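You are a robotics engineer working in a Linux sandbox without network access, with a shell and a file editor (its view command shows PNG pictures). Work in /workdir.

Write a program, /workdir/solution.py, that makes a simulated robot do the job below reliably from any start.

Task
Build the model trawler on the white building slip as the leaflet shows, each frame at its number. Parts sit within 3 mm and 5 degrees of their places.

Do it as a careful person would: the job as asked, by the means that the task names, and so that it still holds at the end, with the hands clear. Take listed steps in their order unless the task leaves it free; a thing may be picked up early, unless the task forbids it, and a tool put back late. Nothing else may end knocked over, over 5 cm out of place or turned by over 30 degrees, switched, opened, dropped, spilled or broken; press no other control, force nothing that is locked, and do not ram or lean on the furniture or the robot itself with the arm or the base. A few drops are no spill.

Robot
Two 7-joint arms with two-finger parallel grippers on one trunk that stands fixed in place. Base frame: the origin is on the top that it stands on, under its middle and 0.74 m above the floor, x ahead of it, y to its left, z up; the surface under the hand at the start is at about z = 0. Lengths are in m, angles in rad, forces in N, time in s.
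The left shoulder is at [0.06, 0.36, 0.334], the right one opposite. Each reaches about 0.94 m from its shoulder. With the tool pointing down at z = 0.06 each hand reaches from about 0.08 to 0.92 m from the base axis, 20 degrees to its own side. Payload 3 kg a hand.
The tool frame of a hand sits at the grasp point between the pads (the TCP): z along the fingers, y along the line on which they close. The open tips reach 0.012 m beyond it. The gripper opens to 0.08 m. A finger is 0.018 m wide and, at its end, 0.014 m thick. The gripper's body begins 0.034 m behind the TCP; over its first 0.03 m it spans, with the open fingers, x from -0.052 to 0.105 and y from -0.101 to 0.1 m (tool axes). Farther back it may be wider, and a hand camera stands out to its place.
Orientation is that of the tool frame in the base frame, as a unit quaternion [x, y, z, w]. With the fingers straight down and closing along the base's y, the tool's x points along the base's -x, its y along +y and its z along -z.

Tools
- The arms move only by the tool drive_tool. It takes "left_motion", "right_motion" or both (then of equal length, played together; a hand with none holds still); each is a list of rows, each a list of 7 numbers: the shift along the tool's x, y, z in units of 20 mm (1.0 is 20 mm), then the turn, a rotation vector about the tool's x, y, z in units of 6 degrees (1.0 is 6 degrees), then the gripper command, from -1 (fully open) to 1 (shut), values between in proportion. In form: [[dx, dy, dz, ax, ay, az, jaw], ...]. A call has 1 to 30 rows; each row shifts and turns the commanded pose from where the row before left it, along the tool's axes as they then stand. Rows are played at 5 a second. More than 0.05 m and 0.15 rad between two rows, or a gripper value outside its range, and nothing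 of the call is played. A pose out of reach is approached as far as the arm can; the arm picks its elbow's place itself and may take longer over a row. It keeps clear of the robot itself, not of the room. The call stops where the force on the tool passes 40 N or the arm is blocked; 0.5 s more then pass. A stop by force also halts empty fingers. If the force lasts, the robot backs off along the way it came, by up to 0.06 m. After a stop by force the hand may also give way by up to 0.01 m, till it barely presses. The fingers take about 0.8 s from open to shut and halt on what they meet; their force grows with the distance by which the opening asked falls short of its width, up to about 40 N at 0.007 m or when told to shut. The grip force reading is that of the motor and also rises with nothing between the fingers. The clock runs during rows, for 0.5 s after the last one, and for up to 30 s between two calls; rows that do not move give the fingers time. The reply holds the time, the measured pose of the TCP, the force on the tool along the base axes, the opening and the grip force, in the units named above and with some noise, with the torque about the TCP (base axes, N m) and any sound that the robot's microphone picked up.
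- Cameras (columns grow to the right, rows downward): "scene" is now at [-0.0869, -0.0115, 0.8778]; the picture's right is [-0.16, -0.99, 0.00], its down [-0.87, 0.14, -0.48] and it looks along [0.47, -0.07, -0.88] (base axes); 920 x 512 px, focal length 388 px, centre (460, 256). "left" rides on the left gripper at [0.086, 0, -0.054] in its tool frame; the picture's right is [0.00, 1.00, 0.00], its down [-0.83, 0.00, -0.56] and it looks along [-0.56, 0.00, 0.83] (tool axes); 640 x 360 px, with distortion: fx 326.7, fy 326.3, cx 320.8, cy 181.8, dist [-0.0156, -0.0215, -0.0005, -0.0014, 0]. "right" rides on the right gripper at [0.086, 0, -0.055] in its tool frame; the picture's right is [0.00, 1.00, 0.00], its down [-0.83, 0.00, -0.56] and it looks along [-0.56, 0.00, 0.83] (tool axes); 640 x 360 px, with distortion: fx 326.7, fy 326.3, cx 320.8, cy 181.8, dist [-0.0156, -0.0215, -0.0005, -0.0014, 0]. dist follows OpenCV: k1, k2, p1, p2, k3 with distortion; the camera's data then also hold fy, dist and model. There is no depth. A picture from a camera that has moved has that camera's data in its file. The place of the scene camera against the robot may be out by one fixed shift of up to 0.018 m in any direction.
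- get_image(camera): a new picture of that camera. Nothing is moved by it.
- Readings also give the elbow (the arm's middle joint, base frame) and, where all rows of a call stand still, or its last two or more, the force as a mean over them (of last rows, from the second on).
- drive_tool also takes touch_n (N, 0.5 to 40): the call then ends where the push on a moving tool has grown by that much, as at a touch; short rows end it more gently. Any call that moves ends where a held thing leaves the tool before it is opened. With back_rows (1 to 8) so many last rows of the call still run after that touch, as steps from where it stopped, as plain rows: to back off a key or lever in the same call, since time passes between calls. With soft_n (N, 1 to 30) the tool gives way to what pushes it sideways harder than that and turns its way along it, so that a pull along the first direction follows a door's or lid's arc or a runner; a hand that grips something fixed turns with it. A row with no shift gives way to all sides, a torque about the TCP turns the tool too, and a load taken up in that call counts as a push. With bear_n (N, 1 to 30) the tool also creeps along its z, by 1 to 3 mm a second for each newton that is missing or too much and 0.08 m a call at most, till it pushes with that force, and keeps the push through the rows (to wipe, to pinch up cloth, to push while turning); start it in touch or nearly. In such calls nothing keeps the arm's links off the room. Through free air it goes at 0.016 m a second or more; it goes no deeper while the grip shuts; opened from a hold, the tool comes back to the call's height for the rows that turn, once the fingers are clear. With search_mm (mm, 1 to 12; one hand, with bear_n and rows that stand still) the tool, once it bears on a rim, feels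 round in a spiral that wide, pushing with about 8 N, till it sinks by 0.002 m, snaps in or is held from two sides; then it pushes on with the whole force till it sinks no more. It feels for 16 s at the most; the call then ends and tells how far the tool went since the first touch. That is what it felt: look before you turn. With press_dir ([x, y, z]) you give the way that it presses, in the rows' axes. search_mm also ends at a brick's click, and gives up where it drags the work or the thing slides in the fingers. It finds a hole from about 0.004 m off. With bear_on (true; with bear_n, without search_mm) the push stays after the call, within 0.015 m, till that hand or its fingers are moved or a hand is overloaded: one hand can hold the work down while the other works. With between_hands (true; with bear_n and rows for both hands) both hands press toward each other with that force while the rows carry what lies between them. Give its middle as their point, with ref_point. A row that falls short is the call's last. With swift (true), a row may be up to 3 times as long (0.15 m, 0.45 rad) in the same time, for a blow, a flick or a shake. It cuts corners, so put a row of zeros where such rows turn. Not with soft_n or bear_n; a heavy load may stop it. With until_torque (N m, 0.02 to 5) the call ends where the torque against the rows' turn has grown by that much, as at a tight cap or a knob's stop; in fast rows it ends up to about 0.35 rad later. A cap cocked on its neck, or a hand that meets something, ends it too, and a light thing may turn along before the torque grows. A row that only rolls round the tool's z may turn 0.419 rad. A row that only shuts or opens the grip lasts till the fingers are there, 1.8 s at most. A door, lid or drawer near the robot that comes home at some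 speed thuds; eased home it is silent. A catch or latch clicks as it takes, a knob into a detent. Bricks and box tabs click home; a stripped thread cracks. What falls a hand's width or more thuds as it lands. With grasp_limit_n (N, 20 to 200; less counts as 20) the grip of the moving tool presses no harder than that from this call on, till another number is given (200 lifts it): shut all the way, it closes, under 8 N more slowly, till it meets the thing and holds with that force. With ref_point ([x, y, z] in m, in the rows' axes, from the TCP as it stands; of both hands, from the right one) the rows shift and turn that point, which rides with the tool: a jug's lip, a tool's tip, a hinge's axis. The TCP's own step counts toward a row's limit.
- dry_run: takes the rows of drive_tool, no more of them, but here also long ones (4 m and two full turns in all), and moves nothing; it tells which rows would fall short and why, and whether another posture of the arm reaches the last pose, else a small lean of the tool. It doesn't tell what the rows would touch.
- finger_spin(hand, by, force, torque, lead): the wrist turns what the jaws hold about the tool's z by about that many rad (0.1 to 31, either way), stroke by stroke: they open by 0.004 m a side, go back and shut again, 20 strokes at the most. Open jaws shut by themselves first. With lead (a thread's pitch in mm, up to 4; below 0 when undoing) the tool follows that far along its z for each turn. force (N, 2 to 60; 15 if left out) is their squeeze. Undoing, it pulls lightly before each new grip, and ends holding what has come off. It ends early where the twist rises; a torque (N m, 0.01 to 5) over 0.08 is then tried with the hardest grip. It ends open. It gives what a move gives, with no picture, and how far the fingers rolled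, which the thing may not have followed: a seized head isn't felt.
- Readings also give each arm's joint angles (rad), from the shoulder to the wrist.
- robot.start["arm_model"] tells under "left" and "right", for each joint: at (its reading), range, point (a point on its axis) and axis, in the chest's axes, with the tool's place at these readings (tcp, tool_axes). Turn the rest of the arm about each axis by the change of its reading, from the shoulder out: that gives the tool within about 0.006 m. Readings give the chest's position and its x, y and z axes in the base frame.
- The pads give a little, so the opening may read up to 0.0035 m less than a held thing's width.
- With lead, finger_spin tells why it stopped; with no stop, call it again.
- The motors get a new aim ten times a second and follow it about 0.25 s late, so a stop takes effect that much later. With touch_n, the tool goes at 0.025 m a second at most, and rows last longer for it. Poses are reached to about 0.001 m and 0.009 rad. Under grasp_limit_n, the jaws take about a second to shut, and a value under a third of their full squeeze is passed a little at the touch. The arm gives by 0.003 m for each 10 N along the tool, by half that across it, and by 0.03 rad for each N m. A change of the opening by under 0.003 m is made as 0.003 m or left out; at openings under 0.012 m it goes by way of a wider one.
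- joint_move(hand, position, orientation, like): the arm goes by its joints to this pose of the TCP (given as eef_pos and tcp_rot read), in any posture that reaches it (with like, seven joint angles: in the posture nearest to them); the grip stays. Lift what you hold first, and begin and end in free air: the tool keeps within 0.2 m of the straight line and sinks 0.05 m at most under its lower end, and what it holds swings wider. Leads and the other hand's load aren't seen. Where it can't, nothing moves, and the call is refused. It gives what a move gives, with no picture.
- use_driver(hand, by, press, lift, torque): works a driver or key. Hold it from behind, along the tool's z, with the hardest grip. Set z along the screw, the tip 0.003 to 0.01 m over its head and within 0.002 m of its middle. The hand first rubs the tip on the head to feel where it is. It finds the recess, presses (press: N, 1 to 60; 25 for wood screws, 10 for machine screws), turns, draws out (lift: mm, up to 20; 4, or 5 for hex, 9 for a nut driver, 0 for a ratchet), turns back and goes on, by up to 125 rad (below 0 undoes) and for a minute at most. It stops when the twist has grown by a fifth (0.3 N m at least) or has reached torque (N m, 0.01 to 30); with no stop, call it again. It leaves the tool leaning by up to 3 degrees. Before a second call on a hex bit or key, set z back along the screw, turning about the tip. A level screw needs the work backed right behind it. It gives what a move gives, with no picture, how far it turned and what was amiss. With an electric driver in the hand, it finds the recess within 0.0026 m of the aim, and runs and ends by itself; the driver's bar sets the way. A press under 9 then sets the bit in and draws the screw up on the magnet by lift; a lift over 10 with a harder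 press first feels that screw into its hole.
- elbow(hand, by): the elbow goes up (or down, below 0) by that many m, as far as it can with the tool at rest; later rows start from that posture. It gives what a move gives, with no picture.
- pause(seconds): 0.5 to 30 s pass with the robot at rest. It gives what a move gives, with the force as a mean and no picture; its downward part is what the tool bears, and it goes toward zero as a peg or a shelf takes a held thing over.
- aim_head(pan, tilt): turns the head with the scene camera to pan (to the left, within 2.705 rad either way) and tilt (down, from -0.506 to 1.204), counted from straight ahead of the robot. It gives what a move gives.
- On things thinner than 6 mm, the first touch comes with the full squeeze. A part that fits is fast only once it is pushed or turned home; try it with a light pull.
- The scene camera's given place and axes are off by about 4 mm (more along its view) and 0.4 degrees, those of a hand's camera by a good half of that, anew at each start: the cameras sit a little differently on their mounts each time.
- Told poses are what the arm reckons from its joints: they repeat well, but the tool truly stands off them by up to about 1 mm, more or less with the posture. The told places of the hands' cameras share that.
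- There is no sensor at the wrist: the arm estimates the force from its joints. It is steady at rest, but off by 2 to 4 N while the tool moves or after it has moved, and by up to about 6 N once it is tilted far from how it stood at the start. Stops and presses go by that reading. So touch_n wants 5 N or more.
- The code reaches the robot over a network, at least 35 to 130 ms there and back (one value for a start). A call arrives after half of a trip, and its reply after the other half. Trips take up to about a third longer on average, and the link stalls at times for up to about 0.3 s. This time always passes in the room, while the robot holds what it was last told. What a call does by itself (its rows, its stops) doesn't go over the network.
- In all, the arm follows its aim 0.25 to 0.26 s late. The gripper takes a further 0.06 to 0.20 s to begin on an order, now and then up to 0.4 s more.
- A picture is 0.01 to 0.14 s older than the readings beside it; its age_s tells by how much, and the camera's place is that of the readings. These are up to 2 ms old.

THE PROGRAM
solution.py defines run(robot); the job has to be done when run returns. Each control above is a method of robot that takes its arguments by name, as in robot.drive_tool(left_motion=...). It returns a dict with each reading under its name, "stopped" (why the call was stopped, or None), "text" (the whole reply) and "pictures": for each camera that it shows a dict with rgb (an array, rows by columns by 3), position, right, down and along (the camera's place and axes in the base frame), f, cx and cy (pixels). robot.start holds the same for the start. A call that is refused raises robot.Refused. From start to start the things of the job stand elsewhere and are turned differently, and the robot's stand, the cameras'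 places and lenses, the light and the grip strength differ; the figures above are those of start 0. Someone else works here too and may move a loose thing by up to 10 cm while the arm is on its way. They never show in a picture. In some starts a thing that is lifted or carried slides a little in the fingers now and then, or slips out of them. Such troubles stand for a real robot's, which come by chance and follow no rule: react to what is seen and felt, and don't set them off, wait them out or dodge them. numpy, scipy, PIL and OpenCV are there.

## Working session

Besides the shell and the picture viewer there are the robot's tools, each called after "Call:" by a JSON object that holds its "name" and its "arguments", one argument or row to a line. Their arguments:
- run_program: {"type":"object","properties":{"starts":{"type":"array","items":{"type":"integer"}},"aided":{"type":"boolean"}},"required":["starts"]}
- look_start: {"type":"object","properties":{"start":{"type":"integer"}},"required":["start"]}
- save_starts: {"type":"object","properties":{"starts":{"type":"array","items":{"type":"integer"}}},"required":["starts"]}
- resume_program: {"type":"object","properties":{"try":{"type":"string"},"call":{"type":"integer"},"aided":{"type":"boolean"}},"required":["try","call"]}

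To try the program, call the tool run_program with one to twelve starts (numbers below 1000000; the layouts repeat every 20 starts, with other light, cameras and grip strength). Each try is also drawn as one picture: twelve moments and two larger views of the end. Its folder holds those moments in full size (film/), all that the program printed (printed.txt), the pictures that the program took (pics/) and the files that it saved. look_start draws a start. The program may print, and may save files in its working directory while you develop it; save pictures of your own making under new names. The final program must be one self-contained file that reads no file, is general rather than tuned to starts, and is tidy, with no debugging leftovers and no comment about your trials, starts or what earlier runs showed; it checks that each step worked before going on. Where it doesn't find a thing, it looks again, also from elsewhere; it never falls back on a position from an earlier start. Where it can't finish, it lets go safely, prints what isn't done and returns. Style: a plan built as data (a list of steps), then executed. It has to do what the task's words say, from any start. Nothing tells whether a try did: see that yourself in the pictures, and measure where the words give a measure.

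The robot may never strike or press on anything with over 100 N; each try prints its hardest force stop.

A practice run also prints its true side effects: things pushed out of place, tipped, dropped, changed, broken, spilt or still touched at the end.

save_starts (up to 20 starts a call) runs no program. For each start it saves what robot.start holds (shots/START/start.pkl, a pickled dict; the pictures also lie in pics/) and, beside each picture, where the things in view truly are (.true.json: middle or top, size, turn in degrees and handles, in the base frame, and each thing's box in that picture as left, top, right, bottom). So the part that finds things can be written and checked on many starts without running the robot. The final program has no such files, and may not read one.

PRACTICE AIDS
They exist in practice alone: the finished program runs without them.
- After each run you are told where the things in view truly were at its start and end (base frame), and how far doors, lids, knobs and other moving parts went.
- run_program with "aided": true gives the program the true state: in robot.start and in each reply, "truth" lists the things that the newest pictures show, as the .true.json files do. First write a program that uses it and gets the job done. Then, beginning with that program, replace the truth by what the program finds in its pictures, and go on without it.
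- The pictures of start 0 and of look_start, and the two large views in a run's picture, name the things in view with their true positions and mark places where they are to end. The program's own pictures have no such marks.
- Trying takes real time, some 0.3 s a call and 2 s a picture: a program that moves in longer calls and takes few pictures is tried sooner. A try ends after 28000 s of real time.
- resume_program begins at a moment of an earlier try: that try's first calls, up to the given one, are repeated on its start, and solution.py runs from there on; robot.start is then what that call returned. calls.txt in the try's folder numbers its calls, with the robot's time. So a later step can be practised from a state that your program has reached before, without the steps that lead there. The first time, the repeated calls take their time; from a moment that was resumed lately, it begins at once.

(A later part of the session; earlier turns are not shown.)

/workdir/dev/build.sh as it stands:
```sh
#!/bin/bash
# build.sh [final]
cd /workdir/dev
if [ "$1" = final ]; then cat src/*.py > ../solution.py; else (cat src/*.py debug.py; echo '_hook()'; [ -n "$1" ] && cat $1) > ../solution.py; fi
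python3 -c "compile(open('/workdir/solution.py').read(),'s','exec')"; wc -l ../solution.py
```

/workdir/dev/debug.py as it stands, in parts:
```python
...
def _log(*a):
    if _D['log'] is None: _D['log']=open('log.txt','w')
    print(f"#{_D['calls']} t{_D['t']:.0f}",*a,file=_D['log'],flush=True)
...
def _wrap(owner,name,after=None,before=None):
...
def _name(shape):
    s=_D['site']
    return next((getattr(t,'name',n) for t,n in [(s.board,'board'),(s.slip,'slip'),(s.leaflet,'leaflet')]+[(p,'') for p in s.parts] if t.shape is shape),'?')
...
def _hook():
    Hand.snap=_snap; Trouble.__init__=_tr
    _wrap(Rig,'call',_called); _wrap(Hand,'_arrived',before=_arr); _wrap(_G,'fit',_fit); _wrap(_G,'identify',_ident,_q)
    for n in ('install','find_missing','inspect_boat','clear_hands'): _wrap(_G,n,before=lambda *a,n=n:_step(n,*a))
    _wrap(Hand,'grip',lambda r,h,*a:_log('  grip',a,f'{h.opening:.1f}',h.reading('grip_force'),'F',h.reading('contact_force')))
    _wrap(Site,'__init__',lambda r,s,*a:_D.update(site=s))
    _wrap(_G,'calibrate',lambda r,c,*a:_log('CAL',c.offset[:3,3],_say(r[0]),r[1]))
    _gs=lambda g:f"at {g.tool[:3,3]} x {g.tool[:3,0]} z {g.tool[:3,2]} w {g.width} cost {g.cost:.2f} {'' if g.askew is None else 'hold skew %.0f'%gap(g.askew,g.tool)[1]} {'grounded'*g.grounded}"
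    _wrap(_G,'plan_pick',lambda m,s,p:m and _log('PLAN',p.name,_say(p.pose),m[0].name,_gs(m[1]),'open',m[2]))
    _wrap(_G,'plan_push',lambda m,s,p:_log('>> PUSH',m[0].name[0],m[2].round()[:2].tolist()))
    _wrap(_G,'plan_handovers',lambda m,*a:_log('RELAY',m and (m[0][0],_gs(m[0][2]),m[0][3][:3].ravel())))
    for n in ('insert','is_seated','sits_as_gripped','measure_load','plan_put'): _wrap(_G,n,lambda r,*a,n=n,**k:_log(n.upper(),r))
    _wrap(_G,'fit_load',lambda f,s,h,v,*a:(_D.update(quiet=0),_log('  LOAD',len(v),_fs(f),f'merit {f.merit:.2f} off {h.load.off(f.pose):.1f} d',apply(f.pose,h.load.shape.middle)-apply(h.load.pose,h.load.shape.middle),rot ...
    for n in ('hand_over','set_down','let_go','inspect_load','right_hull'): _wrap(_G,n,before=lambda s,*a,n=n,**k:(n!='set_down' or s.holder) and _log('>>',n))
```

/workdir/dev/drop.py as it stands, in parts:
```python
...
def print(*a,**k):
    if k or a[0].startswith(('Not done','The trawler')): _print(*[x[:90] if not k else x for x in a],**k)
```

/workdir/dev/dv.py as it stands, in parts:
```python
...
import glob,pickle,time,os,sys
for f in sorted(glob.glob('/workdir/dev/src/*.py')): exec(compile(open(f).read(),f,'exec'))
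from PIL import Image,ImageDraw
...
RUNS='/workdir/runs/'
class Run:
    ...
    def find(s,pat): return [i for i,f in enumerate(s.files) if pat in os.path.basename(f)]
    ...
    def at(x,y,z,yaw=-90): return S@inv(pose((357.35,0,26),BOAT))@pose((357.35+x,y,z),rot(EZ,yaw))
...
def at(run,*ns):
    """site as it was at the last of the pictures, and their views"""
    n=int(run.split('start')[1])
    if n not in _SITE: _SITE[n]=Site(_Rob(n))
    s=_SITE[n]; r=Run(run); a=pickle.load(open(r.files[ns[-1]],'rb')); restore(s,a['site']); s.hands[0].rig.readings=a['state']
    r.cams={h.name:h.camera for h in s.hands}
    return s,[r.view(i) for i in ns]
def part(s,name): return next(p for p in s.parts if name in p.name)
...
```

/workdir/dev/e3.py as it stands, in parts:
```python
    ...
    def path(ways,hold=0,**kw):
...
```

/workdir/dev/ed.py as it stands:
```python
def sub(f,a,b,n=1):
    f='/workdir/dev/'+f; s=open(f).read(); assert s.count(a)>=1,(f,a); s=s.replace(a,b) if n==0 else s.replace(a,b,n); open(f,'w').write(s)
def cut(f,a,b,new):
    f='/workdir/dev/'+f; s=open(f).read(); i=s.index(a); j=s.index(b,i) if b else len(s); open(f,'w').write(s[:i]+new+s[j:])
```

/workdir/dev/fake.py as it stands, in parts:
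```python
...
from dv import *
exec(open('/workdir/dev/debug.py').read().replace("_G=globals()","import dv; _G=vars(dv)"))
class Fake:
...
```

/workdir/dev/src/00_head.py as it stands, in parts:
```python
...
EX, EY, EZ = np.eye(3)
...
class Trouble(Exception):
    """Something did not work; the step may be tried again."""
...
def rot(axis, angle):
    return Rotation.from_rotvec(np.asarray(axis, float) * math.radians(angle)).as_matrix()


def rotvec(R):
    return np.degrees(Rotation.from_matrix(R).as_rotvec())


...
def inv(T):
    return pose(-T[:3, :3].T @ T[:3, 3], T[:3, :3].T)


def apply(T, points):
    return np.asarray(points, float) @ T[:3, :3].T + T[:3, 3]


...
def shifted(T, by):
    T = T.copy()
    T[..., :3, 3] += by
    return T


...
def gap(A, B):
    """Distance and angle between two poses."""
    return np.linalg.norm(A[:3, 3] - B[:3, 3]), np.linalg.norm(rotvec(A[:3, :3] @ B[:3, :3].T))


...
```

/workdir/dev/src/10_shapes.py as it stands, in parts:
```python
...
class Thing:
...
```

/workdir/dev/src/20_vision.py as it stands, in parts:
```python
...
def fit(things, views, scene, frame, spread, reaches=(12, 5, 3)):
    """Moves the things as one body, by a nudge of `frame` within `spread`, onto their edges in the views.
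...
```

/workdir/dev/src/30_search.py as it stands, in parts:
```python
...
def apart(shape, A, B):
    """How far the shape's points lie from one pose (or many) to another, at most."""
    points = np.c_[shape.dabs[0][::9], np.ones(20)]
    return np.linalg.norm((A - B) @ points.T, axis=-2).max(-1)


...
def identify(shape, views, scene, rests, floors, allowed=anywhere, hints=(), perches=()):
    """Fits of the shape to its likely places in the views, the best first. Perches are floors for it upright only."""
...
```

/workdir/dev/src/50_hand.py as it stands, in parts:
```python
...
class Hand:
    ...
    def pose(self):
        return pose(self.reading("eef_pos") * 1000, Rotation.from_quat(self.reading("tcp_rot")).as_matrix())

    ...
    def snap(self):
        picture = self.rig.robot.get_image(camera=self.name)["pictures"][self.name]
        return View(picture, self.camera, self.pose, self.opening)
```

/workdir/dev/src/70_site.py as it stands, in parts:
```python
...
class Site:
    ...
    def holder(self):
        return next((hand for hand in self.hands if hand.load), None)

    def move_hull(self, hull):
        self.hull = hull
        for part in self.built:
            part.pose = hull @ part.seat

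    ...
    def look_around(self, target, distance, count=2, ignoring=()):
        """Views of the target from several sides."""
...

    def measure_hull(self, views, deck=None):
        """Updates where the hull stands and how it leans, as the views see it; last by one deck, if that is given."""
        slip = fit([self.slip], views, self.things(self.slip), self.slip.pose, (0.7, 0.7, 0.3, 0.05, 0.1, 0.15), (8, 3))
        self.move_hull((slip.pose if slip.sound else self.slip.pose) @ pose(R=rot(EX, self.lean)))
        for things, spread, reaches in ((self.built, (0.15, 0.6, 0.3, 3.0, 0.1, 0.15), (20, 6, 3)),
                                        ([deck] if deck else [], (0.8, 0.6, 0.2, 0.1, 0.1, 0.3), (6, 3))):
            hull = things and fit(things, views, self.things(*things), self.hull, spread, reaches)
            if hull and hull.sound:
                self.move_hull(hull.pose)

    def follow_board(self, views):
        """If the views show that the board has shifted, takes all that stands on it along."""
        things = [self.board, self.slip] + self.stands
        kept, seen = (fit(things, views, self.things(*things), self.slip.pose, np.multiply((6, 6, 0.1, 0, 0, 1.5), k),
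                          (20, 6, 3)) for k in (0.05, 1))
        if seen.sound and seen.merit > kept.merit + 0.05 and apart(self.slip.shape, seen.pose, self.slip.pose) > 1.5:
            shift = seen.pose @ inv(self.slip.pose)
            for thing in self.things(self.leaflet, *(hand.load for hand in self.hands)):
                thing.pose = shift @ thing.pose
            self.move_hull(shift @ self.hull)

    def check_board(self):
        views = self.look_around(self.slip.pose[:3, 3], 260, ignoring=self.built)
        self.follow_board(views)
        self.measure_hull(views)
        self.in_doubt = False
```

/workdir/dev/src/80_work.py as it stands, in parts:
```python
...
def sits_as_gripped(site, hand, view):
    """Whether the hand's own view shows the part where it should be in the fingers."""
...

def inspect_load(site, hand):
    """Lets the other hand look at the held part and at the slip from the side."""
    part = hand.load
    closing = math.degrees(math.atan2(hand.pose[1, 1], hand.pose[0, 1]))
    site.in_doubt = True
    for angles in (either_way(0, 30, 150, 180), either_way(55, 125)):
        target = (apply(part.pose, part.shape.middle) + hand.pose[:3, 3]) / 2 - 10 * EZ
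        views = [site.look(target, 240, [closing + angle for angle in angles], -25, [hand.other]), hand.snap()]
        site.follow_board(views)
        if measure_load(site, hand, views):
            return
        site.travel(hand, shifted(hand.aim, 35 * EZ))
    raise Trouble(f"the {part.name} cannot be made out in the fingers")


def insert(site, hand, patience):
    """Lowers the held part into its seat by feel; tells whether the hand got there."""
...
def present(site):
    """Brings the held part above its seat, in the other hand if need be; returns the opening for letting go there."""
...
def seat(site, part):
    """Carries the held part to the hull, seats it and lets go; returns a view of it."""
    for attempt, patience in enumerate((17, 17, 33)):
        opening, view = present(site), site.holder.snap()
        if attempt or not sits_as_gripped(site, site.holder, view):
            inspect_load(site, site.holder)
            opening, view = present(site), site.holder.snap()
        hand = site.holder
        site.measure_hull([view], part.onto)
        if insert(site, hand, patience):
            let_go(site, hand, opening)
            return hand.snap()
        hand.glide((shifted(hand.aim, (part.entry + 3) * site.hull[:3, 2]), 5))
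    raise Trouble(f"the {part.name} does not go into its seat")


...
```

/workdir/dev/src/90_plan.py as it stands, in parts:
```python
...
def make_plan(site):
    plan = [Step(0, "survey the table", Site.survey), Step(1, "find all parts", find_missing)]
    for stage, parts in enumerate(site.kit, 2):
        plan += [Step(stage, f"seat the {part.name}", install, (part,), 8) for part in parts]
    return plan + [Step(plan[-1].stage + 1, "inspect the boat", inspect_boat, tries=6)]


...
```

```bash
cd /workdir/dev; cat > /tmp/e1.py <<'EOF'
import sys; sys.path.insert(0,'/workdir/dev')
from ed import *
f='src/70_site.py'
cut(f,"    def measure_hull(",None,'''    def measure_hull(self, views, deck=None):
        """Updates where the hull stands and how it leans, last by one deck if given; tells whether it was seen."""
        slip = fit([self.slip], views, self.things(self.slip), self.slip.pose, (0.7, 0.7, 0.3, 0.05, 0.1, 0.15), (8, 3))
        self.move_hull((slip.pose if slip.sound else self.slip.pose) @ pose(R=rot(EX, self.lean)))
        seen = slip.sound
        for things, spread, reaches in ((self.built, (0.15, 0.6, 0.3, 3.0, 0.1, 0.15), (20, 6, 3)),
                                        ([deck] if deck else [], (0.8, 0.6, 0.2, 0.1, 0.1, 0.3), (6, 3))):
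            hull = things and fit(things, views, self.things(*things), self.hull, spread, reaches)
            if hull and hull.sound:
                self.move_hull(hull.pose)
                seen = True
        return seen

    def shift_of(self, base, riders, views):
        """How a level base has shifted with what is fixed on it, if the views clearly show that it has."""
        things = [base] + riders

        def fit_from(start, share):
            moved = [Thing(thing.shape, start @ inv(base.pose) @ thing.pose) for thing in things]
            return fit(moved, views, self.things(*things), start, np.multiply((6, 6, 0.1, 0, 0, 1.5), share), (20, 6, 3))

        kept, starts = fit_from(base.pose, 0.05), [base.pose]
        if not kept.sound:
            floor = apply(base.pose, base.shape.outline)[:, 2].min()
            found = identify(base.shape, views, self.things(*things), [np.eye(3)], [floor])
            starts += [shifted(f.pose, (base.pose - f.pose)[2, 3] * EZ) for f in found if gap(f.pose, base.pose)[1] < 80]
        seen = max((fit_from(start, 1) for start in starts), key=lambda f: f.support)
        clear = seen.support > max(kept.support + 0.08, 0.42) and apart(self.slip.shape, seen.pose, base.pose) > 1.5
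        return seen.pose @ inv(base.pose) if clear else np.eye(4)

    def follow_board(self, views):
        """Keeps up with the board and the slip, which both lie loose."""
        shift = self.shift_of(self.slip, self.built, views)
        self.slip.pose = shift @ self.slip.pose
        self.move_hull(shift @ self.hull)
        shift = self.shift_of(self.board, self.stands, views)
        for thing in self.things(self.leaflet, self.slip, *self.built, *(hand.load for hand in self.hands)):
            thing.pose = shift @ thing.pose

    def check_board(self):
        views = self.look_around(self.slip.pose[:3, 3], 260, ignoring=self.built)
        self.follow_board(views)
        self.measure_hull(views)
        self.in_doubt = False


''')
f='src/80_work.py'
sub(f,"""        if attempt or not sits_as_gripped(site, site.holder, view):
            inspect_load(site, site.holder)
            opening, view = present(site), site.holder.snap()
        hand = site.holder
        site.measure_hull([view], part.onto)
""","""        if attempt or not (sits_as_gripped(site, site.holder, view) and site.measure_hull([view], part.onto)):
            inspect_load(site, site.holder)
            opening = present(site)
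            if not site.measure_hull([site.holder.snap()], part.onto):
                raise Trouble("the slip is not where it was")
        hand = site.holder
""")
sub('debug.py',"    _wrap(Site,'__init__'","    _wrap(Site,'shift_of',lambda r,s,b,*a:abs(r-np.eye(4)).max()>0 and _log('>> SHIFT',_name(b.shape),(r@b.pose-b.pose)[:2,3].round(1).tolist(),round(rotvec(r[:3,:3])[2],1)))\n    _wrap(Site,'__init__'")
EOF
python3 /tmp/e1.py; export OMP_NUM_THREADS=1 OPENBLAS_NUM_THREADS=1; cat > c4.py <<'EOF'
from dv import *
for run in sorted(os.path.basename(r) for r in glob.glob(RUNS+'01[56]_*'))[int(sys.argv[1])::2]:
    r=Run(run); ids=sorted(r.find('check_board')+r.find('inspect_load')); out=[]
    pairs=[(a,b) for a,b in zip(ids[::2],ids[1::2]) if b==a+1]
    for a,b in pairs[::max(1,len(pairs)//7)]:
        s,vs=at(run,a,b); S,B=s.slip.pose,s.board.pose; s.follow_board(vs); ok=s.measure_hull(vs)
        d=[(n,(T-U)[:2,3].round(1).tolist(),round(float(gap(T,U)[1]),1)) for n,T,U in(('slip',s.slip.pose,S),('board',s.board.pose,B)) if gap(T,U)[0]>0]
        out.append(f"{a}{'' if ok else '?'}{d or ''}")
    if out: print(run,*out,flush=True)
EOF
python3 c4.py 0 & python3 c4.py 1; wait
```

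```text
015_start24 62[('board', [-0.2, 1.5], 0.3)]
015_start39 28 32
015_start26 17[('board', [0.3, 0.3], 0.5)] 21 25 29 33 37
015_start28 68 73
015_start38 14[('board', [-0.3, 1.6], 0.5)] 59[('slip', [-0.1, 0.6], 0.6), ('board', [-0.3, 3.6], 0.3)]
016_start41 14? 19?[('slip', [25.5, 1.5], 3.2)] 24[('slip', [25.5, 1.6], 3.3)] 29[('slip', [24.8, 3.4], 3.5)] 34[('slip', [28.9, 2.0], 4.0), ('board', [1.7, -1.0], 0.4)] 42[('slip', [30.5, 0.8], 4.0), ('board', [2.5, 0.7], 0.0)] 48[('slip', [29.5, 3.4], 3.9), ('board', [2.5, 0.3], 0.1)] 52[('slip', [29.6, 3.0], 3.9), ('board', [2.0, 0.4], 0.3)]
016_start40 14? 18? 23[('slip', [-10.8, 2.4], 1.2), ('board', [-11.0, 1.5], 1.3)] 27 31 36?[('slip', [-18.1, -0.3], 1.2)] 41?[('slip', [-33.7, -8.8], 1.3)]
016_start43 16? 33 70 78 86 94 106 114 122
016_start42 17 34 102[('slip', [1.1, 0.1], 0.2)] 128[('board', [-1.1, 1.1], 0.3)] 183 219 267 329 387
016_start45 17 21 24 35 43 47 53 93
016_start44 14 111 132[('board', [-1.8, 0.6], 0.5)] 158 173[('board', [-1.6, 1.1], 0.0)] 198 210[('slip', [-0.1, -1.5], 0.2)] 226 238
016_start46 20[('board', [1.6, 0.1], 0.2)] 27[('board', [2.4, -0.1], 0.1)] 51
016_start47 14? 18 22 26 30 34 39?[('slip', [18.3, 0.4], 0.8), ('board', [0.5, 0.5], 0.4)]
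```

```bash
cd /workdir/dev; python3 - <<'EOF'
from ed import *
sub('src/70_site.py',"seen.pose, base.pose) > 1.5","seen.pose, base.pose) > 4")
sub('src/90_plan.py',"(part,), 8)","(part,), 12)")
EOF
rm -rf src_old4; cp -r src src_old4; ./build.sh
```

```text
2402 ../solution.py
```

Call:
{"name": "run_program", "arguments": {
  "starts": [26,101,102,103,105,108,110,112,113,115,116,117],
  "aided": true
}}

```text
start 26: the program ran to its end; ended at 697 s after 411 calls; force stops 0; side effects: none; picture: runs/026_start26/film.png
truly, at the start (base frame, m): plywood keel middle [0.269, 0.082, 0.044], turned -90.0 degrees; hull frame middle [0.357, 0.36, 0.042], turned 0.0 degrees; hull frame middle [0.297, -0.18, 0.038], turned 0.0 degrees; hull frame middle [0.477, 0.36, 0.036], turned 0.0 degrees; hull frame middle [0.417, -0.18, 0.036], turned 0.0 degrees; hull frame middle [0.297, 0.36, 0.036], turned 0.0 degrees; hull frame middle [0.357, -0.18, 0.036], turned 0.0 degrees; hull frame middle [0.417, 0.36, 0.037], turned 0.0 degrees; brown stringer middle [0.217, 0.225, 0.02], turned -90.0 degrees; brown stringer middle [0.217, -0.045, 0.02], turned -90.0 degrees; aft deck middle [0.475, 0.19, 0.031], turned -90.0 degrees; fore deck middle [0.475, -0.009, 0.02], turned -90.0 degrees; trawler wheelhouse middle [0.466, -0.309, 0.025], turned 140.0 degrees; trawler mast middle [0.487, -0.225, 0.055], turned -90.0 degrees; leaflet middle [0.642, 0.09, 0.133], turned -90.0 degrees; building slip middle [0.357, 0.1, 0.023], turned -90.0 degrees
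truly, at the end (base frame, m): plywood keel middle [0.356, 0.083, 0.06], turned -90.0 degrees; hull frame middle [0.357, 0.21, 0.068], turned -90.0 degrees; hull frame middle [0.357, 0.17, 0.064], turned 90.0 degrees; hull frame middle [0.356, 0.13, 0.062], turned -90.0 degrees; hull frame middle [0.356, 0.09, 0.062], turned 90.0 degrees; hull frame middle [0.356, 0.05, 0.062], turned -89.0 degrees; hull frame middle [0.356, 0.01, 0.062], turned -89.0 degrees; hull frame middle [0.357, -0.029, 0.063], turned 90.0 degrees; brown stringer middle [0.377, 0.111, 0.081], turned -90.0 degrees; brown stringer middle [0.335, 0.108, 0.081], turned -90.0 degrees; aft deck middle [0.357, 0.168, 0.107], turned -90.0 degrees; fore deck middle [0.357, 0.006, 0.096], turned -90.0 degrees; trawler wheelhouse middle [0.357, 0.15, 0.123], turned -90.0 degrees; trawler mast middle [0.357, -0.013, 0.134], turned -97.0 degrees
seat the fore deck: the fingers met something on their way to the fore deck
The trawler is built.

start 101: the program ran to its end; ended at 1092 s after 626 calls; force stops 0; side effects: none; picture: runs/026_start101/film.png
truly, at the start (base frame, m): plywood keel middle [0.269, -0.018, 0.044], turned -90.0 degrees; hull frame middle [0.357, 0.26, 0.042], turned 0.0 degrees; hull frame middle [0.297, -0.28, 0.038], turned 0.0 degrees; hull frame middle [0.477, 0.26, 0.036], turned 0.0 degrees; hull frame middle [0.417, -0.28, 0.036], turned 0.0 degrees; hull frame middle [0.297, 0.26, 0.036], turned 0.0 degrees; hull frame middle [0.357, -0.28, 0.036], turned 0.0 degrees; hull frame middle [0.417, 0.26, 0.037], turned 0.0 degrees; brown stringer middle [0.217, 0.125, 0.02], turned -90.0 degrees; brown stringer middle [0.217, -0.145, 0.02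], turned -90.0 degrees; aft deck middle [0.475, 0.09, 0.031], turned -90.0 degrees; fore deck middle [0.475, -0.109, 0.02], turned -90.0 degrees; trawler wheelhouse middle [0.502, -0.277, 0.029], turned -130.0 degrees; trawler mast middle [0.487, -0.325, 0.055], turned -90.0 degrees; leaflet middle [0.642, -0.01, 0.133], turned -90.0 degrees; building slip middle [0.357, 0.0, 0.023], turned -90.0 degrees
truly, at the end (base frame, m): plywood keel middle [0.357, -0.017, 0.06], turned -90.0 degrees; hull frame middle [0.357, 0.11, 0.068], turned 90.0 degrees; hull frame middle [0.357, 0.07, 0.064], turned 90.0 degrees; hull frame middle [0.357, 0.03, 0.062], turned 90.0 degrees; hull frame middle [0.357, -0.01, 0.062], turned -90.0 degrees; hull frame middle [0.357, -0.05, 0.062], turned 90.0 degrees; hull frame middle [0.357, -0.09, 0.062], turned -89.0 degrees; hull frame middle [0.357, -0.13, 0.063], turned 90.0 degrees; brown stringer middle [0.378, 0.009, 0.081], turned -90.0 degrees; aft deck middle [0.357, 0.067, 0.107], turned -90.0 degrees; fore deck middle [0.357, -0.094, 0.096], turned -90.0 degrees; trawler wheelhouse middle [0.358, 0.049, 0.123], turned -90.0 degrees; trawler mast middle [0.357, -0.113, 0.134], turned -61.0 degrees
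seat the frame 5: the left hand did not arrive: it fell short
seat the frame 7: the frame 7 slipped out of the fingers
seat the frame 7: the frame 7 has to be laid down and taken anew
seat the frame 7: the frame 7 slipped out of the fingers
seat the frame 7: the frame 7 has to be laid down and taken anew
seat the frame 7: the frame 7 slipped out of the fingers
seat the frame 7: the frame 7 has to be laid down and taken anew
seat the aft deck: the aft deck slipped out of the fingers
The trawler is built.

start 102: the program ran to its end; ended at 637 s after 386 calls; force stops 0; side effects: none; picture: runs/026_start102/film.png
truly, at the start (base frame, m): plywood keel middle [0.269, 0.082, 0.044], turned -90.0 degrees; hull frame middle [0.357, 0.36, 0.042], turned 0.0 degrees; hull frame middle [0.297, -0.18, 0.038], turned 0.0 degrees; hull frame middle [0.477, 0.36, 0.036], turned 0.0 degrees; hull frame middle [0.417, -0.18, 0.036], turned 0.0 degrees; hull frame middle [0.297, 0.36, 0.036], turned 0.0 degrees; hull frame middle [0.357, -0.18, 0.036], turned 0.0 degrees; hull frame middle [0.417, 0.36, 0.037], turned 0.0 degrees; brown stringer middle [0.217, 0.225, 0.02], turned -90.0 degrees; brown stringer middle [0.217, -0.045, 0.02], turned -90.0 degrees; aft deck middle [0.475, 0.19, 0.031], turned -90.0 degrees; fore deck middle [0.475, -0.009, 0.02], turned -90.0 degrees; trawler wheelhouse middle [0.519, -0.308, 0.025], turned 71.0 degrees; trawler mast middle [0.487, -0.225, 0.055], turned -90.0 degrees; leaflet middle [0.642, 0.09, 0.133], turned -90.0 degrees; building slip middle [0.357, 0.1, 0.023], turned -90.0 degrees
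truly, at the end (base frame, m): plywood keel middle [0.357, 0.083, 0.06], turned -90.0 degrees; hull frame middle [0.357, 0.21, 0.068], turned -89.0 degrees; hull frame middle [0.357, 0.17, 0.064], turned 90.0 degrees; hull frame middle [0.357, 0.13, 0.062], turned -90.0 degrees; hull frame middle [0.357, 0.09, 0.062], turned 90.0 degrees; hull frame middle [0.357, 0.051, 0.062], turned 90.0 degrees; hull frame middle [0.357, 0.01, 0.062], turned -90.0 degrees; hull frame middle [0.357, -0.03, 0.063], turned 90.0 degrees; brown stringer middle [0.378, 0.11, 0.081], turned -90.0 degrees; brown stringer middle [0.336, 0.11, 0.081], turned -90.0 degrees; aft deck middle [0.357, 0.168, 0.107], turned -90.0 degrees; fore deck middle [0.358, 0.006, 0.096], turned -90.0 degrees; trawler wheelhouse middle [0.357, 0.15, 0.123], turned -90.0 degrees; trawler mast middle [0.358, -0.013, 0.134], turned -44.0 degrees
The trawler is built.

start 103: the program ran to its end; ended at 722 s after 428 calls; force stops 0; side effects: none; picture: runs/026_start103/film.png
truly, at the start (base frame, m): plywood keel middle [0.269, 0.082, 0.044], turned -90.0 degrees; hull frame middle [0.357, 0.36, 0.042], turned 0.0 degrees; hull frame middle [0.297, -0.18, 0.038], turned 0.0 degrees; hull frame middle [0.477, 0.36, 0.036], turned 0.0 degrees; hull frame middle [0.417, -0.18, 0.036], turned 0.0 degrees; hull frame middle [0.297, 0.36, 0.036], turned 0.0 degrees; hull frame middle [0.357, -0.18, 0.036], turned 0.0 degrees; hull frame middle [0.417, 0.36, 0.037], turned 0.0 degrees; brown stringer middle [0.217, 0.225, 0.02], turned -90.0 degrees; brown stringer middle [0.217, -0.045, 0.02], turned -90.0 degrees; aft deck middle [0.475, 0.19, 0.031], turned -90.0 degrees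; fore deck middle [0.475, -0.009, 0.02], turned -90.0 degrees; trawler wheelhouse middle [0.401, -0.327, 0.02], turned 95.0 degrees; trawler mast middle [0.487, -0.225, 0.055], turned -90.0 degrees; leaflet middle [0.644, 0.105, 0.133], turned -90.0 degrees; building slip middle [0.357, 0.1, 0.023], turned -90.0 degrees
truly, at the end (base frame, m): plywood keel middle [0.357, 0.082, 0.06], turned -90.0 degrees; hull frame middle [0.357, 0.21, 0.068], turned -90.0 degrees; hull frame middle [0.357, 0.17, 0.064], turned 90.0 degrees; hull frame middle [0.357, 0.13, 0.062], turned -90.0 degrees; hull frame middle [0.357, 0.09, 0.062], turned 90.0 degrees; hull frame middle [0.357, 0.05, 0.062], turned -90.0 degrees; aft deck middle [0.357, 0.167, 0.107], turned -90.0 degrees; fore deck middle [0.357, 0.005, 0.096], turned -90.0 degrees; trawler wheelhouse middle [0.357, 0.149, 0.123], turned -90.0 degrees; trawler mast middle [0.357, -0.013, 0.134], turned 82.0 degrees
The trawler is built.

start 105: the program ran to its end; ended at 736 s after 424 calls; force stops 0; side effects: none; picture: runs/026_start105/film.png
truly, at the start (base frame, m): plywood keel middle [0.269, 0.082, 0.044], turned -90.0 degrees; hull frame middle [0.357, 0.36, 0.042], turned 0.0 degrees; hull frame middle [0.297, -0.18, 0.038], turned 0.0 degrees; hull frame middle [0.477, 0.36, 0.036], turned 0.0 degrees; hull frame middle [0.417, -0.18, 0.036], turned 0.0 degrees; hull frame middle [0.297, 0.36, 0.036], turned 0.0 degrees; hull frame middle [0.357, -0.18, 0.036], turned 0.0 degrees; hull frame middle [0.417, 0.36, 0.037], turned 0.0 degrees; brown stringer middle [0.217, 0.225, 0.02], turned -90.0 degrees; brown stringer middle [0.217, -0.045, 0.02], turned -90.0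 degrees; aft deck middle [0.475, 0.19, 0.031], turned -90.0 degrees; fore deck middle [0.475, -0.009, 0.02], turned -90.0 degrees; trawler wheelhouse middle [0.371, -0.287, 0.029], turned 54.0 degrees; trawler mast middle [0.487, -0.225, 0.055], turned -90.0 degrees; leaflet middle [0.644, 0.02, 0.133], turned -90.0 degrees; building slip middle [0.357, 0.1, 0.023], turned -90.0 degrees
truly, at the end (base frame, m): plywood keel middle [0.357, 0.082, 0.06], turned -90.0 degrees; hull frame middle [0.357, 0.089, 0.062], turned -90.0 degrees; aft deck middle [0.357, 0.166, 0.107], turned -90.0 degrees; fore deck middle [0.356, 0.006, 0.096], turned -90.0 degrees; trawler wheelhouse middle [0.357, 0.148, 0.123], turned -90.0 degrees; trawler mast middle [0.357, -0.013, 0.134], turned 58.0 degrees
inspect the boat: the hull was leaning
The trawler is built.

start 108: the program ran to its end; ended at 625 s after 384 calls; force stops 0; side effects: none; picture: runs/026_start108/film.png
truly, at the start (base frame, m): plywood keel middle [0.269, -0.018, 0.044], turned -90.0 degrees; hull frame middle [0.357, 0.26, 0.042], turned 0.0 degrees; hull frame middle [0.297, -0.28, 0.038], turned 0.0 degrees; hull frame middle [0.477, 0.26, 0.036], turned 0.0 degrees; hull frame middle [0.417, -0.28, 0.036], turned 0.0 degrees; hull frame middle [0.297, 0.26, 0.036], turned 0.0 degrees; hull frame middle [0.357, -0.28, 0.036], turned 0.0 degrees; hull frame middle [0.417, 0.26, 0.037], turned 0.0 degrees; brown stringer middle [0.217, 0.125, 0.02], turned -90.0 degrees; brown stringer middle [0.217, -0.145, 0.02], turned -90.0 degrees; aft deck middle [0.475, 0.09, 0.031], turned -90.0 degrees; fore deck middle [0.475, -0.109, 0.02], turned -90.0 degrees; trawler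 wheelhouse middle [0.461, -0.262, 0.029], turned -112.0 degrees; trawler mast middle [0.487, -0.325, 0.055], turned -90.0 degrees; leaflet middle [0.642, -0.01, 0.133], turned -90.0 degrees; building slip middle [0.357, 0.0, 0.023], turned -90.0 degrees
truly, at the end (base frame, m): plywood keel middle [0.357, -0.017, 0.06], turned -90.0 degrees; hull frame middle [0.357, -0.01, 0.062], turned -90.0 degrees; hull frame middle [0.357, -0.05, 0.062], turned 90.0 degrees; aft deck middle [0.357, 0.068, 0.107], turned -90.0 degrees; fore deck middle [0.357, -0.094, 0.096], turned -90.0 degrees; trawler wheelhouse middle [0.357, 0.05, 0.123], turned -90.0 degrees; trawler mast middle [0.357, -0.112, 0.134], turned 123.0 degrees
The trawler is built.

start 110: the program ran to its end; ended at 672 s after 399 calls; force stops 0; side effects: none; picture: runs/026_start110/film.png
truly, at the start (base frame, m): plywood keel middle [0.269, 0.082, 0.044], turned -90.0 degrees; hull frame middle [0.357, 0.36, 0.042], turned 0.0 degrees; hull frame middle [0.297, -0.18, 0.038], turned 0.0 degrees; hull frame middle [0.477, 0.36, 0.036], turned 0.0 degrees; hull frame middle [0.417, -0.18, 0.036], turned 0.0 degrees; hull frame middle [0.297, 0.36, 0.036], turned 0.0 degrees; hull frame middle [0.357, -0.18, 0.036], turned 0.0 degrees; hull frame middle [0.417, 0.36, 0.037], turned 0.0 degrees; brown stringer middle [0.217, 0.225, 0.02], turned -90.0 degrees; brown stringer middle [0.217, -0.045, 0.02], turned -90.0 degrees; aft deck middle [0.475, 0.19, 0.031], turned -90.0 degrees; fore deck middle [0.475, -0.009, 0.02], turned -90.0 degrees; trawler wheelhouse middle [0.48, -0.272, 0.029], turned 151.0 degrees; trawler mast middle [0.487, -0.225, 0.055], turned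 -90.0 degrees; leaflet middle [0.642, 0.09, 0.133], turned -90.0 degrees; building slip middle [0.357, 0.1, 0.023], turned -90.0 degrees
truly, at the end (base frame, m): plywood keel middle [0.357, 0.083, 0.06], turned -90.0 degrees; hull frame middle [0.357, 0.211, 0.068], turned -90.0 degrees; hull frame middle [0.357, 0.17, 0.064], turned 90.0 degrees; hull frame middle [0.357, 0.13, 0.062], turned -90.0 degrees; hull frame middle [0.357, 0.09, 0.062], turned 90.0 degrees; hull frame middle [0.357, 0.051, 0.062], turned 90.0 degrees; hull frame middle [0.357, 0.01, 0.062], turned 90.0 degrees; hull frame middle [0.357, -0.029, 0.063], turned 90.0 degrees; brown stringer middle [0.378, 0.11, 0.081], turned -90.0 degrees; aft deck middle [0.357, 0.168, 0.107], turned -90.0 degrees; fore deck middle [0.357, 0.006, 0.096], turned -90.0 degrees; trawler wheelhouse middle [0.357, 0.15, 0.123], turned -90.0 degrees; trawler mast middle [0.357, -0.013, 0.134], turned -80.0 degrees
The trawler is built.

start 112: the program ran to its end; ended at 661 s after 396 calls; force stops 0; side effects: none; picture: runs/026_start112/film.png
truly, at the start (base frame, m): plywood keel middle [0.269, -0.017, 0.044], turned -90.0 degrees; hull frame middle [0.357, 0.26, 0.042], turned 0.0 degrees; hull frame middle [0.477, 0.26, 0.036], turned 0.0 degrees; hull frame middle [0.417, -0.28, 0.036], turned 0.0 degrees; hull frame middle [0.297, 0.26, 0.036], turned 0.0 degrees; hull frame middle [0.357, -0.28, 0.036], turned 0.0 degrees; hull frame middle [0.417, 0.26, 0.037], turned 0.0 degrees; brown stringer middle [0.217, 0.125, 0.02], turned -90.0 degrees; aft deck middle [0.475, 0.09, 0.031], turned -90.0 degrees; fore deck middle [0.475, -0.109, 0.02], turned -90.0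 degrees; trawler wheelhouse middle [0.535, -0.348, 0.029], turned -2.0 degrees; trawler mast middle [0.487, -0.325, 0.055], turned -90.0 degrees; leaflet middle [0.642, -0.01, 0.133], turned -90.0 degrees; building slip middle [0.357, 0.0, 0.023], turned -90.0 degrees
truly, at the end (base frame, m): plywood keel middle [0.356, -0.017, 0.06], turned -90.0 degrees; hull frame middle [0.356, 0.11, 0.068], turned -90.0 degrees; hull frame middle [0.356, 0.07, 0.064], turned 90.0 degrees; hull frame middle [0.356, 0.03, 0.062], turned 90.0 degrees; hull frame middle [0.356, -0.01, 0.062], turned 90.0 degrees; hull frame middle [0.356, -0.05, 0.062], turned 90.0 degrees; brown stringer middle [0.377, 0.01, 0.081], turned -90.0 degrees; aft deck middle [0.356, 0.067, 0.107], turned -90.0 degrees; fore deck middle [0.356, -0.094, 0.096], turned -90.0 degrees; trawler wheelhouse middle [0.356, 0.048, 0.123], turned -90.0 degrees; trawler mast middle [0.356, -0.113, 0.134], turned -26.0 degrees
The trawler is built.

start 113: the program ran to its end; ended at 630 s after 400 calls; force stops 0; side effects: none; picture: runs/026_start113/film.png
truly, at the start (base frame, m): plywood keel middle [0.269, -0.117, 0.044], turned -90.0 degrees; hull frame middle [0.357, 0.16, 0.042], turned 0.0 degrees; hull frame middle [0.297, -0.38, 0.038], turned 0.0 degrees; hull frame middle [0.477, 0.16, 0.036], turned 0.0 degrees; hull frame middle [0.417, -0.38, 0.036], turned 0.0 degrees; hull frame middle [0.297, 0.16, 0.036], turned 0.0 degrees; hull frame middle [0.357, -0.38, 0.036], turned 0.0 degrees; hull frame middle [0.417, 0.16, 0.037], turned 0.0 degrees; brown stringer middle [0.217, 0.025, 0.02], turned -90.0 degrees; brown stringer middle [0.217, -0.245, 0.02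], turned -90.0 degrees; aft deck middle [0.475, -0.01, 0.031], turned -90.0 degrees; fore deck middle [0.475, -0.209, 0.02], turned -90.0 degrees; trawler wheelhouse middle [0.477, -0.505, 0.025], turned 148.0 degrees; trawler mast middle [0.487, -0.425, 0.055], turned -90.0 degrees; leaflet middle [0.644, -0.068, 0.133], turned -89.0 degrees; building slip middle [0.357, -0.1, 0.023], turned -90.0 degrees
truly, at the end (base frame, m): plywood keel middle [0.357, -0.117, 0.06], turned -90.0 degrees; hull frame middle [0.357, -0.03, 0.064], turned 90.0 degrees; hull frame middle [0.357, -0.07, 0.062], turned -90.0 degrees; hull frame middle [0.357, -0.11, 0.062], turned -90.0 degrees; hull frame middle [0.357, -0.15, 0.062], turned -90.0 degrees; hull frame middle [0.357, -0.19, 0.062], turned 90.0 degrees; hull frame middle [0.357, -0.23, 0.063], turned -90.0 degrees; aft deck middle [0.356, -0.033, 0.107], turned -90.0 degrees; fore deck middle [0.356, -0.195, 0.096], turned -90.0 degrees; trawler wheelhouse middle [0.356, -0.05, 0.123], turned -90.0 degrees; trawler mast middle [0.356, -0.213, 0.134], turned -41.0 degrees
inspect the boat: the hull was leaning
The trawler is built.

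start 115: the program ran to its end; ended at 665 s after 392 calls; force stops 0; side effects: none; picture: runs/026_start115/film.png
truly, at the start (base frame, m): plywood keel middle [0.269, -0.067, 0.044], turned -90.0 degrees; hull frame middle [0.357, 0.21, 0.042], turned 0.0 degrees; hull frame middle [0.297, -0.33, 0.038], turned 0.0 degrees; hull frame middle [0.477, 0.21, 0.036], turned 0.0 degrees; hull frame middle [0.417, -0.33, 0.036], turned 0.0 degrees; hull frame middle [0.297, 0.21, 0.036], turned 0.0 degrees; hull frame middle [0.357, -0.33, 0.036], turned 0.0 degrees; hull frame middle [0.417, 0.21, 0.037], turned 0.0 degrees; brown stringer middle [0.217, 0.075, 0.02], turned -90.0 degrees; brown stringer middle [0.217, -0.195, 0.02], turned -90.0 degrees; aft deck middle [0.475, 0.04, 0.031], turned -90.0 degrees; fore deck middle [0.475, -0.159, 0.02], turned -90.0 degrees; trawler wheelhouse middle [0.339, -0.421, 0.029], turned -76.0 degrees; trawler mast middle [0.487, -0.375, 0.055], turned -90.0 degrees; leaflet middle [0.642, -0.06, 0.133], turned -90.0 degrees; building slip middle [0.357, -0.05, 0.023], turned -90.0 degrees
truly, at the end (base frame, m): plywood keel middle [0.357, -0.067, 0.06], turned -90.0 degrees; hull frame middle [0.357, 0.06, 0.068], turned -90.0 degrees; hull frame middle [0.357, 0.021, 0.064], turned 90.0 degrees; hull frame middle [0.357, -0.019, 0.062], turned -90.0 degrees; hull frame middle [0.357, -0.059, 0.062], turned 91.0 degrees; hull frame middle [0.357, -0.1, 0.062], turned -90.0 degrees; hull frame middle [0.357, -0.139, 0.062], turned 90.0 degrees; hull frame middle [0.357, -0.18, 0.063], turned 90.0 degrees; brown stringer middle [0.377, -0.038, 0.081], turned -90.0 degrees; aft deck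 middle [0.357, 0.018, 0.107], turned -90.0 degrees; fore deck middle [0.356, -0.143, 0.096], turned -90.0 degrees; trawler wheelhouse middle [0.356, 0.0, 0.123], turned -90.0 degrees; trawler mast middle [0.356, -0.162, 0.134], turned 32.0 degrees
The trawler is built.

start 116: the program ran to its end; ended at 740 s after 424 calls; force stops 0; side effects: none; picture: runs/026_start116/film.png
truly, at the start (base frame, m): plywood keel middle [0.269, 0.032, 0.044], turned -90.0 degrees; hull frame middle [0.357, 0.31, 0.042], turned 0.0 degrees; hull frame middle [0.297, -0.23, 0.038], turned 0.0 degrees; hull frame middle [0.477, 0.31, 0.036], turned 0.0 degrees; hull frame middle [0.417, -0.23, 0.036], turned 0.0 degrees; hull frame middle [0.297, 0.31, 0.036], turned 0.0 degrees; hull frame middle [0.357, -0.23, 0.036], turned 0.0 degrees; hull frame middle [0.417, 0.31, 0.037], turned 0.0 degrees; brown stringer middle [0.217, 0.175, 0.02], turned -90.0 degrees; brown stringer middle [0.217, -0.095, 0.02], turned -90.0 degrees; aft deck middle [0.475, 0.14, 0.031], turned -90.0 degrees; fore deck middle [0.475, -0.059, 0.02], turned -90.0 degrees; trawler wheelhouse middle [0.536, -0.282, 0.029], turned -114.0 degrees; trawler mast middle [0.487, -0.275, 0.055], turned -90.0 degrees; leaflet middle [0.642, 0.04, 0.133], turned -90.0 degrees; building slip middle [0.357, 0.05, 0.023], turned -90.0 degrees
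truly, at the end (base frame, m): plywood keel middle [0.357, 0.033, 0.06], turned -90.0 degrees; hull frame middle [0.356, 0.16, 0.068], turned -90.0 degrees; hull frame middle [0.357, 0.12, 0.064], turned 90.0 degrees; hull frame middle [0.357, 0.08, 0.062], turned 90.0 degrees; hull frame middle [0.357, 0.04, 0.062], turned -90.0 degrees; hull frame middle [0.356, 0.0, 0.062], turned 90.0 degrees; hull frame middle [0.356, -0.04, 0.062], turned -90.0 degrees; aft deck middle [0.357, 0.117, 0.107], turned -90.0 degrees; fore deck middle [0.356, -0.045, 0.096], turned -90.0 degrees; trawler wheelhouse middle [0.356, 0.1, 0.123], turned -90.0 degrees; trawler mast middle [0.356, -0.064, 0.134], turned -139.0 degrees
seat the frame 4: the left hand did not arrive: it fell short
The trawler is built.

start 117: the program ran to its end; ended at 679 s after 393 calls; force stops 0; side effects: none; picture: runs/026_start117/film.png
truly, at the start (base frame, m): plywood keel middle [0.269, 0.082, 0.044], turned -90.0 degrees; hull frame middle [0.357, 0.36, 0.042], turned 0.0 degrees; hull frame middle [0.297, -0.18, 0.038], turned 0.0 degrees; hull frame middle [0.477, 0.36, 0.036], turned 0.0 degrees; hull frame middle [0.417, -0.18, 0.036], turned 0.0 degrees; hull frame middle [0.297, 0.36, 0.036], turned 0.0 degrees; hull frame middle [0.357, -0.18, 0.036], turned 0.0 degrees; hull frame middle [0.417, 0.36, 0.037], turned 0.0 degrees; brown stringer middle [0.217, 0.225, 0.02], turned -90.0 degrees; brown stringer middle [0.217, -0.045, 0.02], turned -90.0 degrees; aft deck middle [0.475, 0.19, 0.031], turned -90.0 degrees; fore deck middle [0.475, -0.009, 0.02], turned -90.0 degrees; trawler wheelhouse middle [0.441, -0.286, 0.029], turned -166.0 degrees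; trawler mast middle [0.487, -0.225, 0.055], turned -90.0 degrees; leaflet middle [0.642, 0.09, 0.133], turned -90.0 degrees; building slip middle [0.357, 0.1, 0.023], turned -90.0 degrees
truly, at the end (base frame, m): plywood keel middle [0.356, 0.082, 0.06], turned -90.0 degrees; hull frame middle [0.357, 0.13, 0.062], turned -90.0 degrees; hull frame middle [0.357, 0.09, 0.062], turned -90.0 degrees; hull frame middle [0.356, 0.05, 0.062], turned 90.0 degrees; hull frame middle [0.356, 0.01, 0.062], turned 90.0 degrees; hull frame middle [0.357, -0.03, 0.063], turned 90.0 degrees; brown stringer middle [0.378, 0.111, 0.081], turned -90.0 degrees; brown stringer middle [0.335, 0.11, 0.081], turned -90.0 degrees; aft deck middle [0.356, 0.167, 0.107], turned -90.0 degrees; fore deck middle [0.356, 0.006, 0.096], turned -90.0 degrees; trawler wheelhouse middle [0.356, 0.149, 0.123], turned -90.0 degrees; trawler mast middle [0.355, -0.013, 0.134], turned 112.0 degrees
The trawler is built.
```

```bash
cd /workdir; python3 dev/lg.py 026 | cut -c1-700; grep -h "TRUE .*stringer" runs/026_start26/log.txt | tr -s ' ' | cut -c1-140
```

```text
== 026_start101
#76 frame 2: L SUSP22(0.61>0.80 [-0.4 -0.5 -1.9] -2.97deg) >>inspect_load MEAST24(0.53>0.68 [0.0 -0.1 -2.0] -2.59deg) T25 S. hull?26(0.44, 0.89) 
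#159 frame 5: R SUSP36(0.75>0.87 [-0.1 0.9 -1.7] -2.44deg) >>inspect_load MEAST38(0.70>0.82 [-0.4 0.9 -1.9] -2.16deg) !!#181/38 the left hand did not arrive: it fell short 
#181 frame 5: >>set_down T6 R T24 S. 
#247 frame 7: L !!#261/49 the frame 7 slipped out of the fingers 
#261 frame 7: L T3 PLAN_PUT=no >>hand_over !!#289/54 the frame 7 has to be laid down and taken anew 
#289 frame 7: >>set_down T6 L T2 PLAN_PUT=no >>hand_over !!#321/59 the frame 7 slipped out of the fingers 
#321 frame 7: L T1 PLAN_PUT=no >>hand_over !!#350/64 the frame 7 has to be laid down and taken anew 
#350 frame 7: >>set_down !!#351/64 the frame 7 slipped out of the fingers 
#351 frame 7: L T2 PLAN_PUT=no >>hand_over !!#379/69 the frame 7 has to be laid down and taken anew 
#379 frame 7: >>set_down T4 L T2 PLAN_PUT=no >>hand_over MEAST76(0.70>0.72 [0.5 -0.5 -1.4] -0.25deg) T25 S. 
#494 aft deck: R !!#510/89 the aft deck slipped out of the fingers 
#510 aft deck: R T6 T0 
#624 clear_hands: t=1092
== 026_start102
#325 wheelhouse: R T7 T8 
#384 clear_hands: t=637
== 026_start103
#163 frame 5: R T24 S. hull?32(0.46, 0.93) 
#323 fore deck: R hull?53(0.44, 0.76) T6 T0 
#348 wheelhouse: R PLAN_PUT=no >>hand_over MEAST57(0.42>0.46 [0.3 -0.5 0.6] 2.28deg) T1 
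#425 clear_hands: t=722
== 026_start105
#78 frame 2: L T24 S. hull?23(0.45, 0.88) 
#387 inspect_boat: >>right_hull !!#416/63 the hull was leaning 
#422 clear_hands: t=736
== 026_start108
#148 frame 5: R T24 S. hull?30(0.45, 0.91) 
#347 mast: R SUSP57(0.36>0.49 [0.1 0.4 1.7] 0.67deg) >>inspect_load MEAST59(0.60>0.65 [1.0 -0.4 1.2] 1.32deg) 
#383 clear_hands: t=625
== 026_start110
#103 frame 3: L SUSP25(0.73>0.79 [-1.6 -0.2 1.7] 0.97deg) >>inspect_load MEAST27(0.70>0.72 [0.2 -0.1 0.3] 0.53deg) T0 
#397 clear_hands: t=672
== 026_start112
#28 keel: R SUSP14(0.72>0.81 [-0.2 0.5 1.0] -1.27deg) >>inspect_load MEAST16(0.77>0.76 [-1.0 -0.5 0.6] 0.13deg) 
#261 starboard stringer: L hull?48(0.38, 0.87) hull?49(0.46, 0.92) 
#395 clear_hands: t=661
== 026_start113
#364 inspect_boat: >>right_hull !!#393/61 the hull was leaning 
#399 clear_hands: t=630
== 026_start115
#334 wheelhouse: R T0 hull?57(0.47, 0.88) 
#391 clear_hands: t=665
== 026_start116
#121 frame 4: R SUSP26(0.24>0.66 [2.6 -0.3 -9.5] -11.39deg) >>inspect_load !!#141/26 the left hand did not arrive: it fell short 
#141 frame 4: >>set_down T20 R T0 
#305 aft deck: L SUSP54(0.30>0.36 [0.3 -0.2 -1.4] -5.22deg) >>inspect_load MEAST56(0.30>0.65 [0.0 0.6 -1.0] -3.11deg) 
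#422 clear_hands: t=740
== 026_start117
#390 clear_hands: t=678
== 026_start26
#230 port stringer: R hull?39(0.42, 0.92) UNSEATED39(0.53, 0.96, '[2.9 -0.0 -0.2 0.3 -1.4 -0.3]') 
#315 fore deck: R T9 !!#320/50 the fingers met something on their way to the fore deck 
#402 inspect_boat: hull?66(0.47, 0.75) seated?66(0.47, 0.67, '[-0.1 -1.0 0.5 0.5 -0.2 -0.1]') hull?66(0.47, 0.75) 
#409 clear_hands: t=697
#236 t446 SNAP 37 right reach_for TRUE port stringer d[ 0.2 -0.4 0.2] yaw -90.0 tilt 0 TRUE keel d[0.4 0.1 0.4] yaw -90.0 tilt 0
#249 t464 SNAP 38 right seat TRUE port stringer d[-0.8 0.1 0.3] yaw -90.0 tilt 0 TRUE keel d[0.4 0.1 0.4] yaw -90.0 tilt 0
#255 t473 SNAP 39 right seat TRUE port stringer d[ 2.6 1. -2. ] yaw -90.0 tilt 4 TRUE keel d[1.8 0.4 0.5] yaw -90.0 tilt 2
#258 t476 SNAP 40 right confirm TRUE port stringer d[ 2.3 0.9 -1.8] yaw -90.0 tilt 4 TRUE keel d[1.4 0.3 0.7] yaw -90.0 tilt 2
#260 t479 SNAP 41 right confirm TRUE port stringer d[ 2.3 0.9 -1.8] yaw -90.0 tilt 4 TRUE keel d[1.4 0.3 0.7] yaw -90.0 tilt 2
#263 t483 SNAP 42 right reach_for TRUE starboard stringer d[-1.7 -0.2 -0. ] yaw -90.0 tilt 0 TRUE keel d[-0.2 0.1 0.7] yaw -90.0 tilt 2
#275 t501 SNAP 43 right seat TRUE starboard stringer d[-0.7 0.1 -0.7] yaw -90.0 tilt 1 TRUE keel d[-0.2 0.1 0.7] yaw -90.0 tilt 3
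#283 t512 SNAP 44 right seat TRUE starboard stringer d[-0.4 -1.8 0.2] yaw -90.0 tilt 0 TRUE keel d[-0.2 0.8 0.7] yaw -90.0 tilt 0
#286 t515 SNAP 45 right confirm TRUE starboard stringer d[-0.6 -1.9 0.1] yaw -90.0 tilt 0 TRUE keel d[-0.4 0.7 0.6] yaw -90.0 tilt 0
#288 t518 SNAP 46 right confirm TRUE starboard stringer d[-0.6 -1.9 0.1] yaw -90.0 tilt 0 TRUE keel d[-0.4 0.7 0.6] yaw -90.0 tilt 0
```

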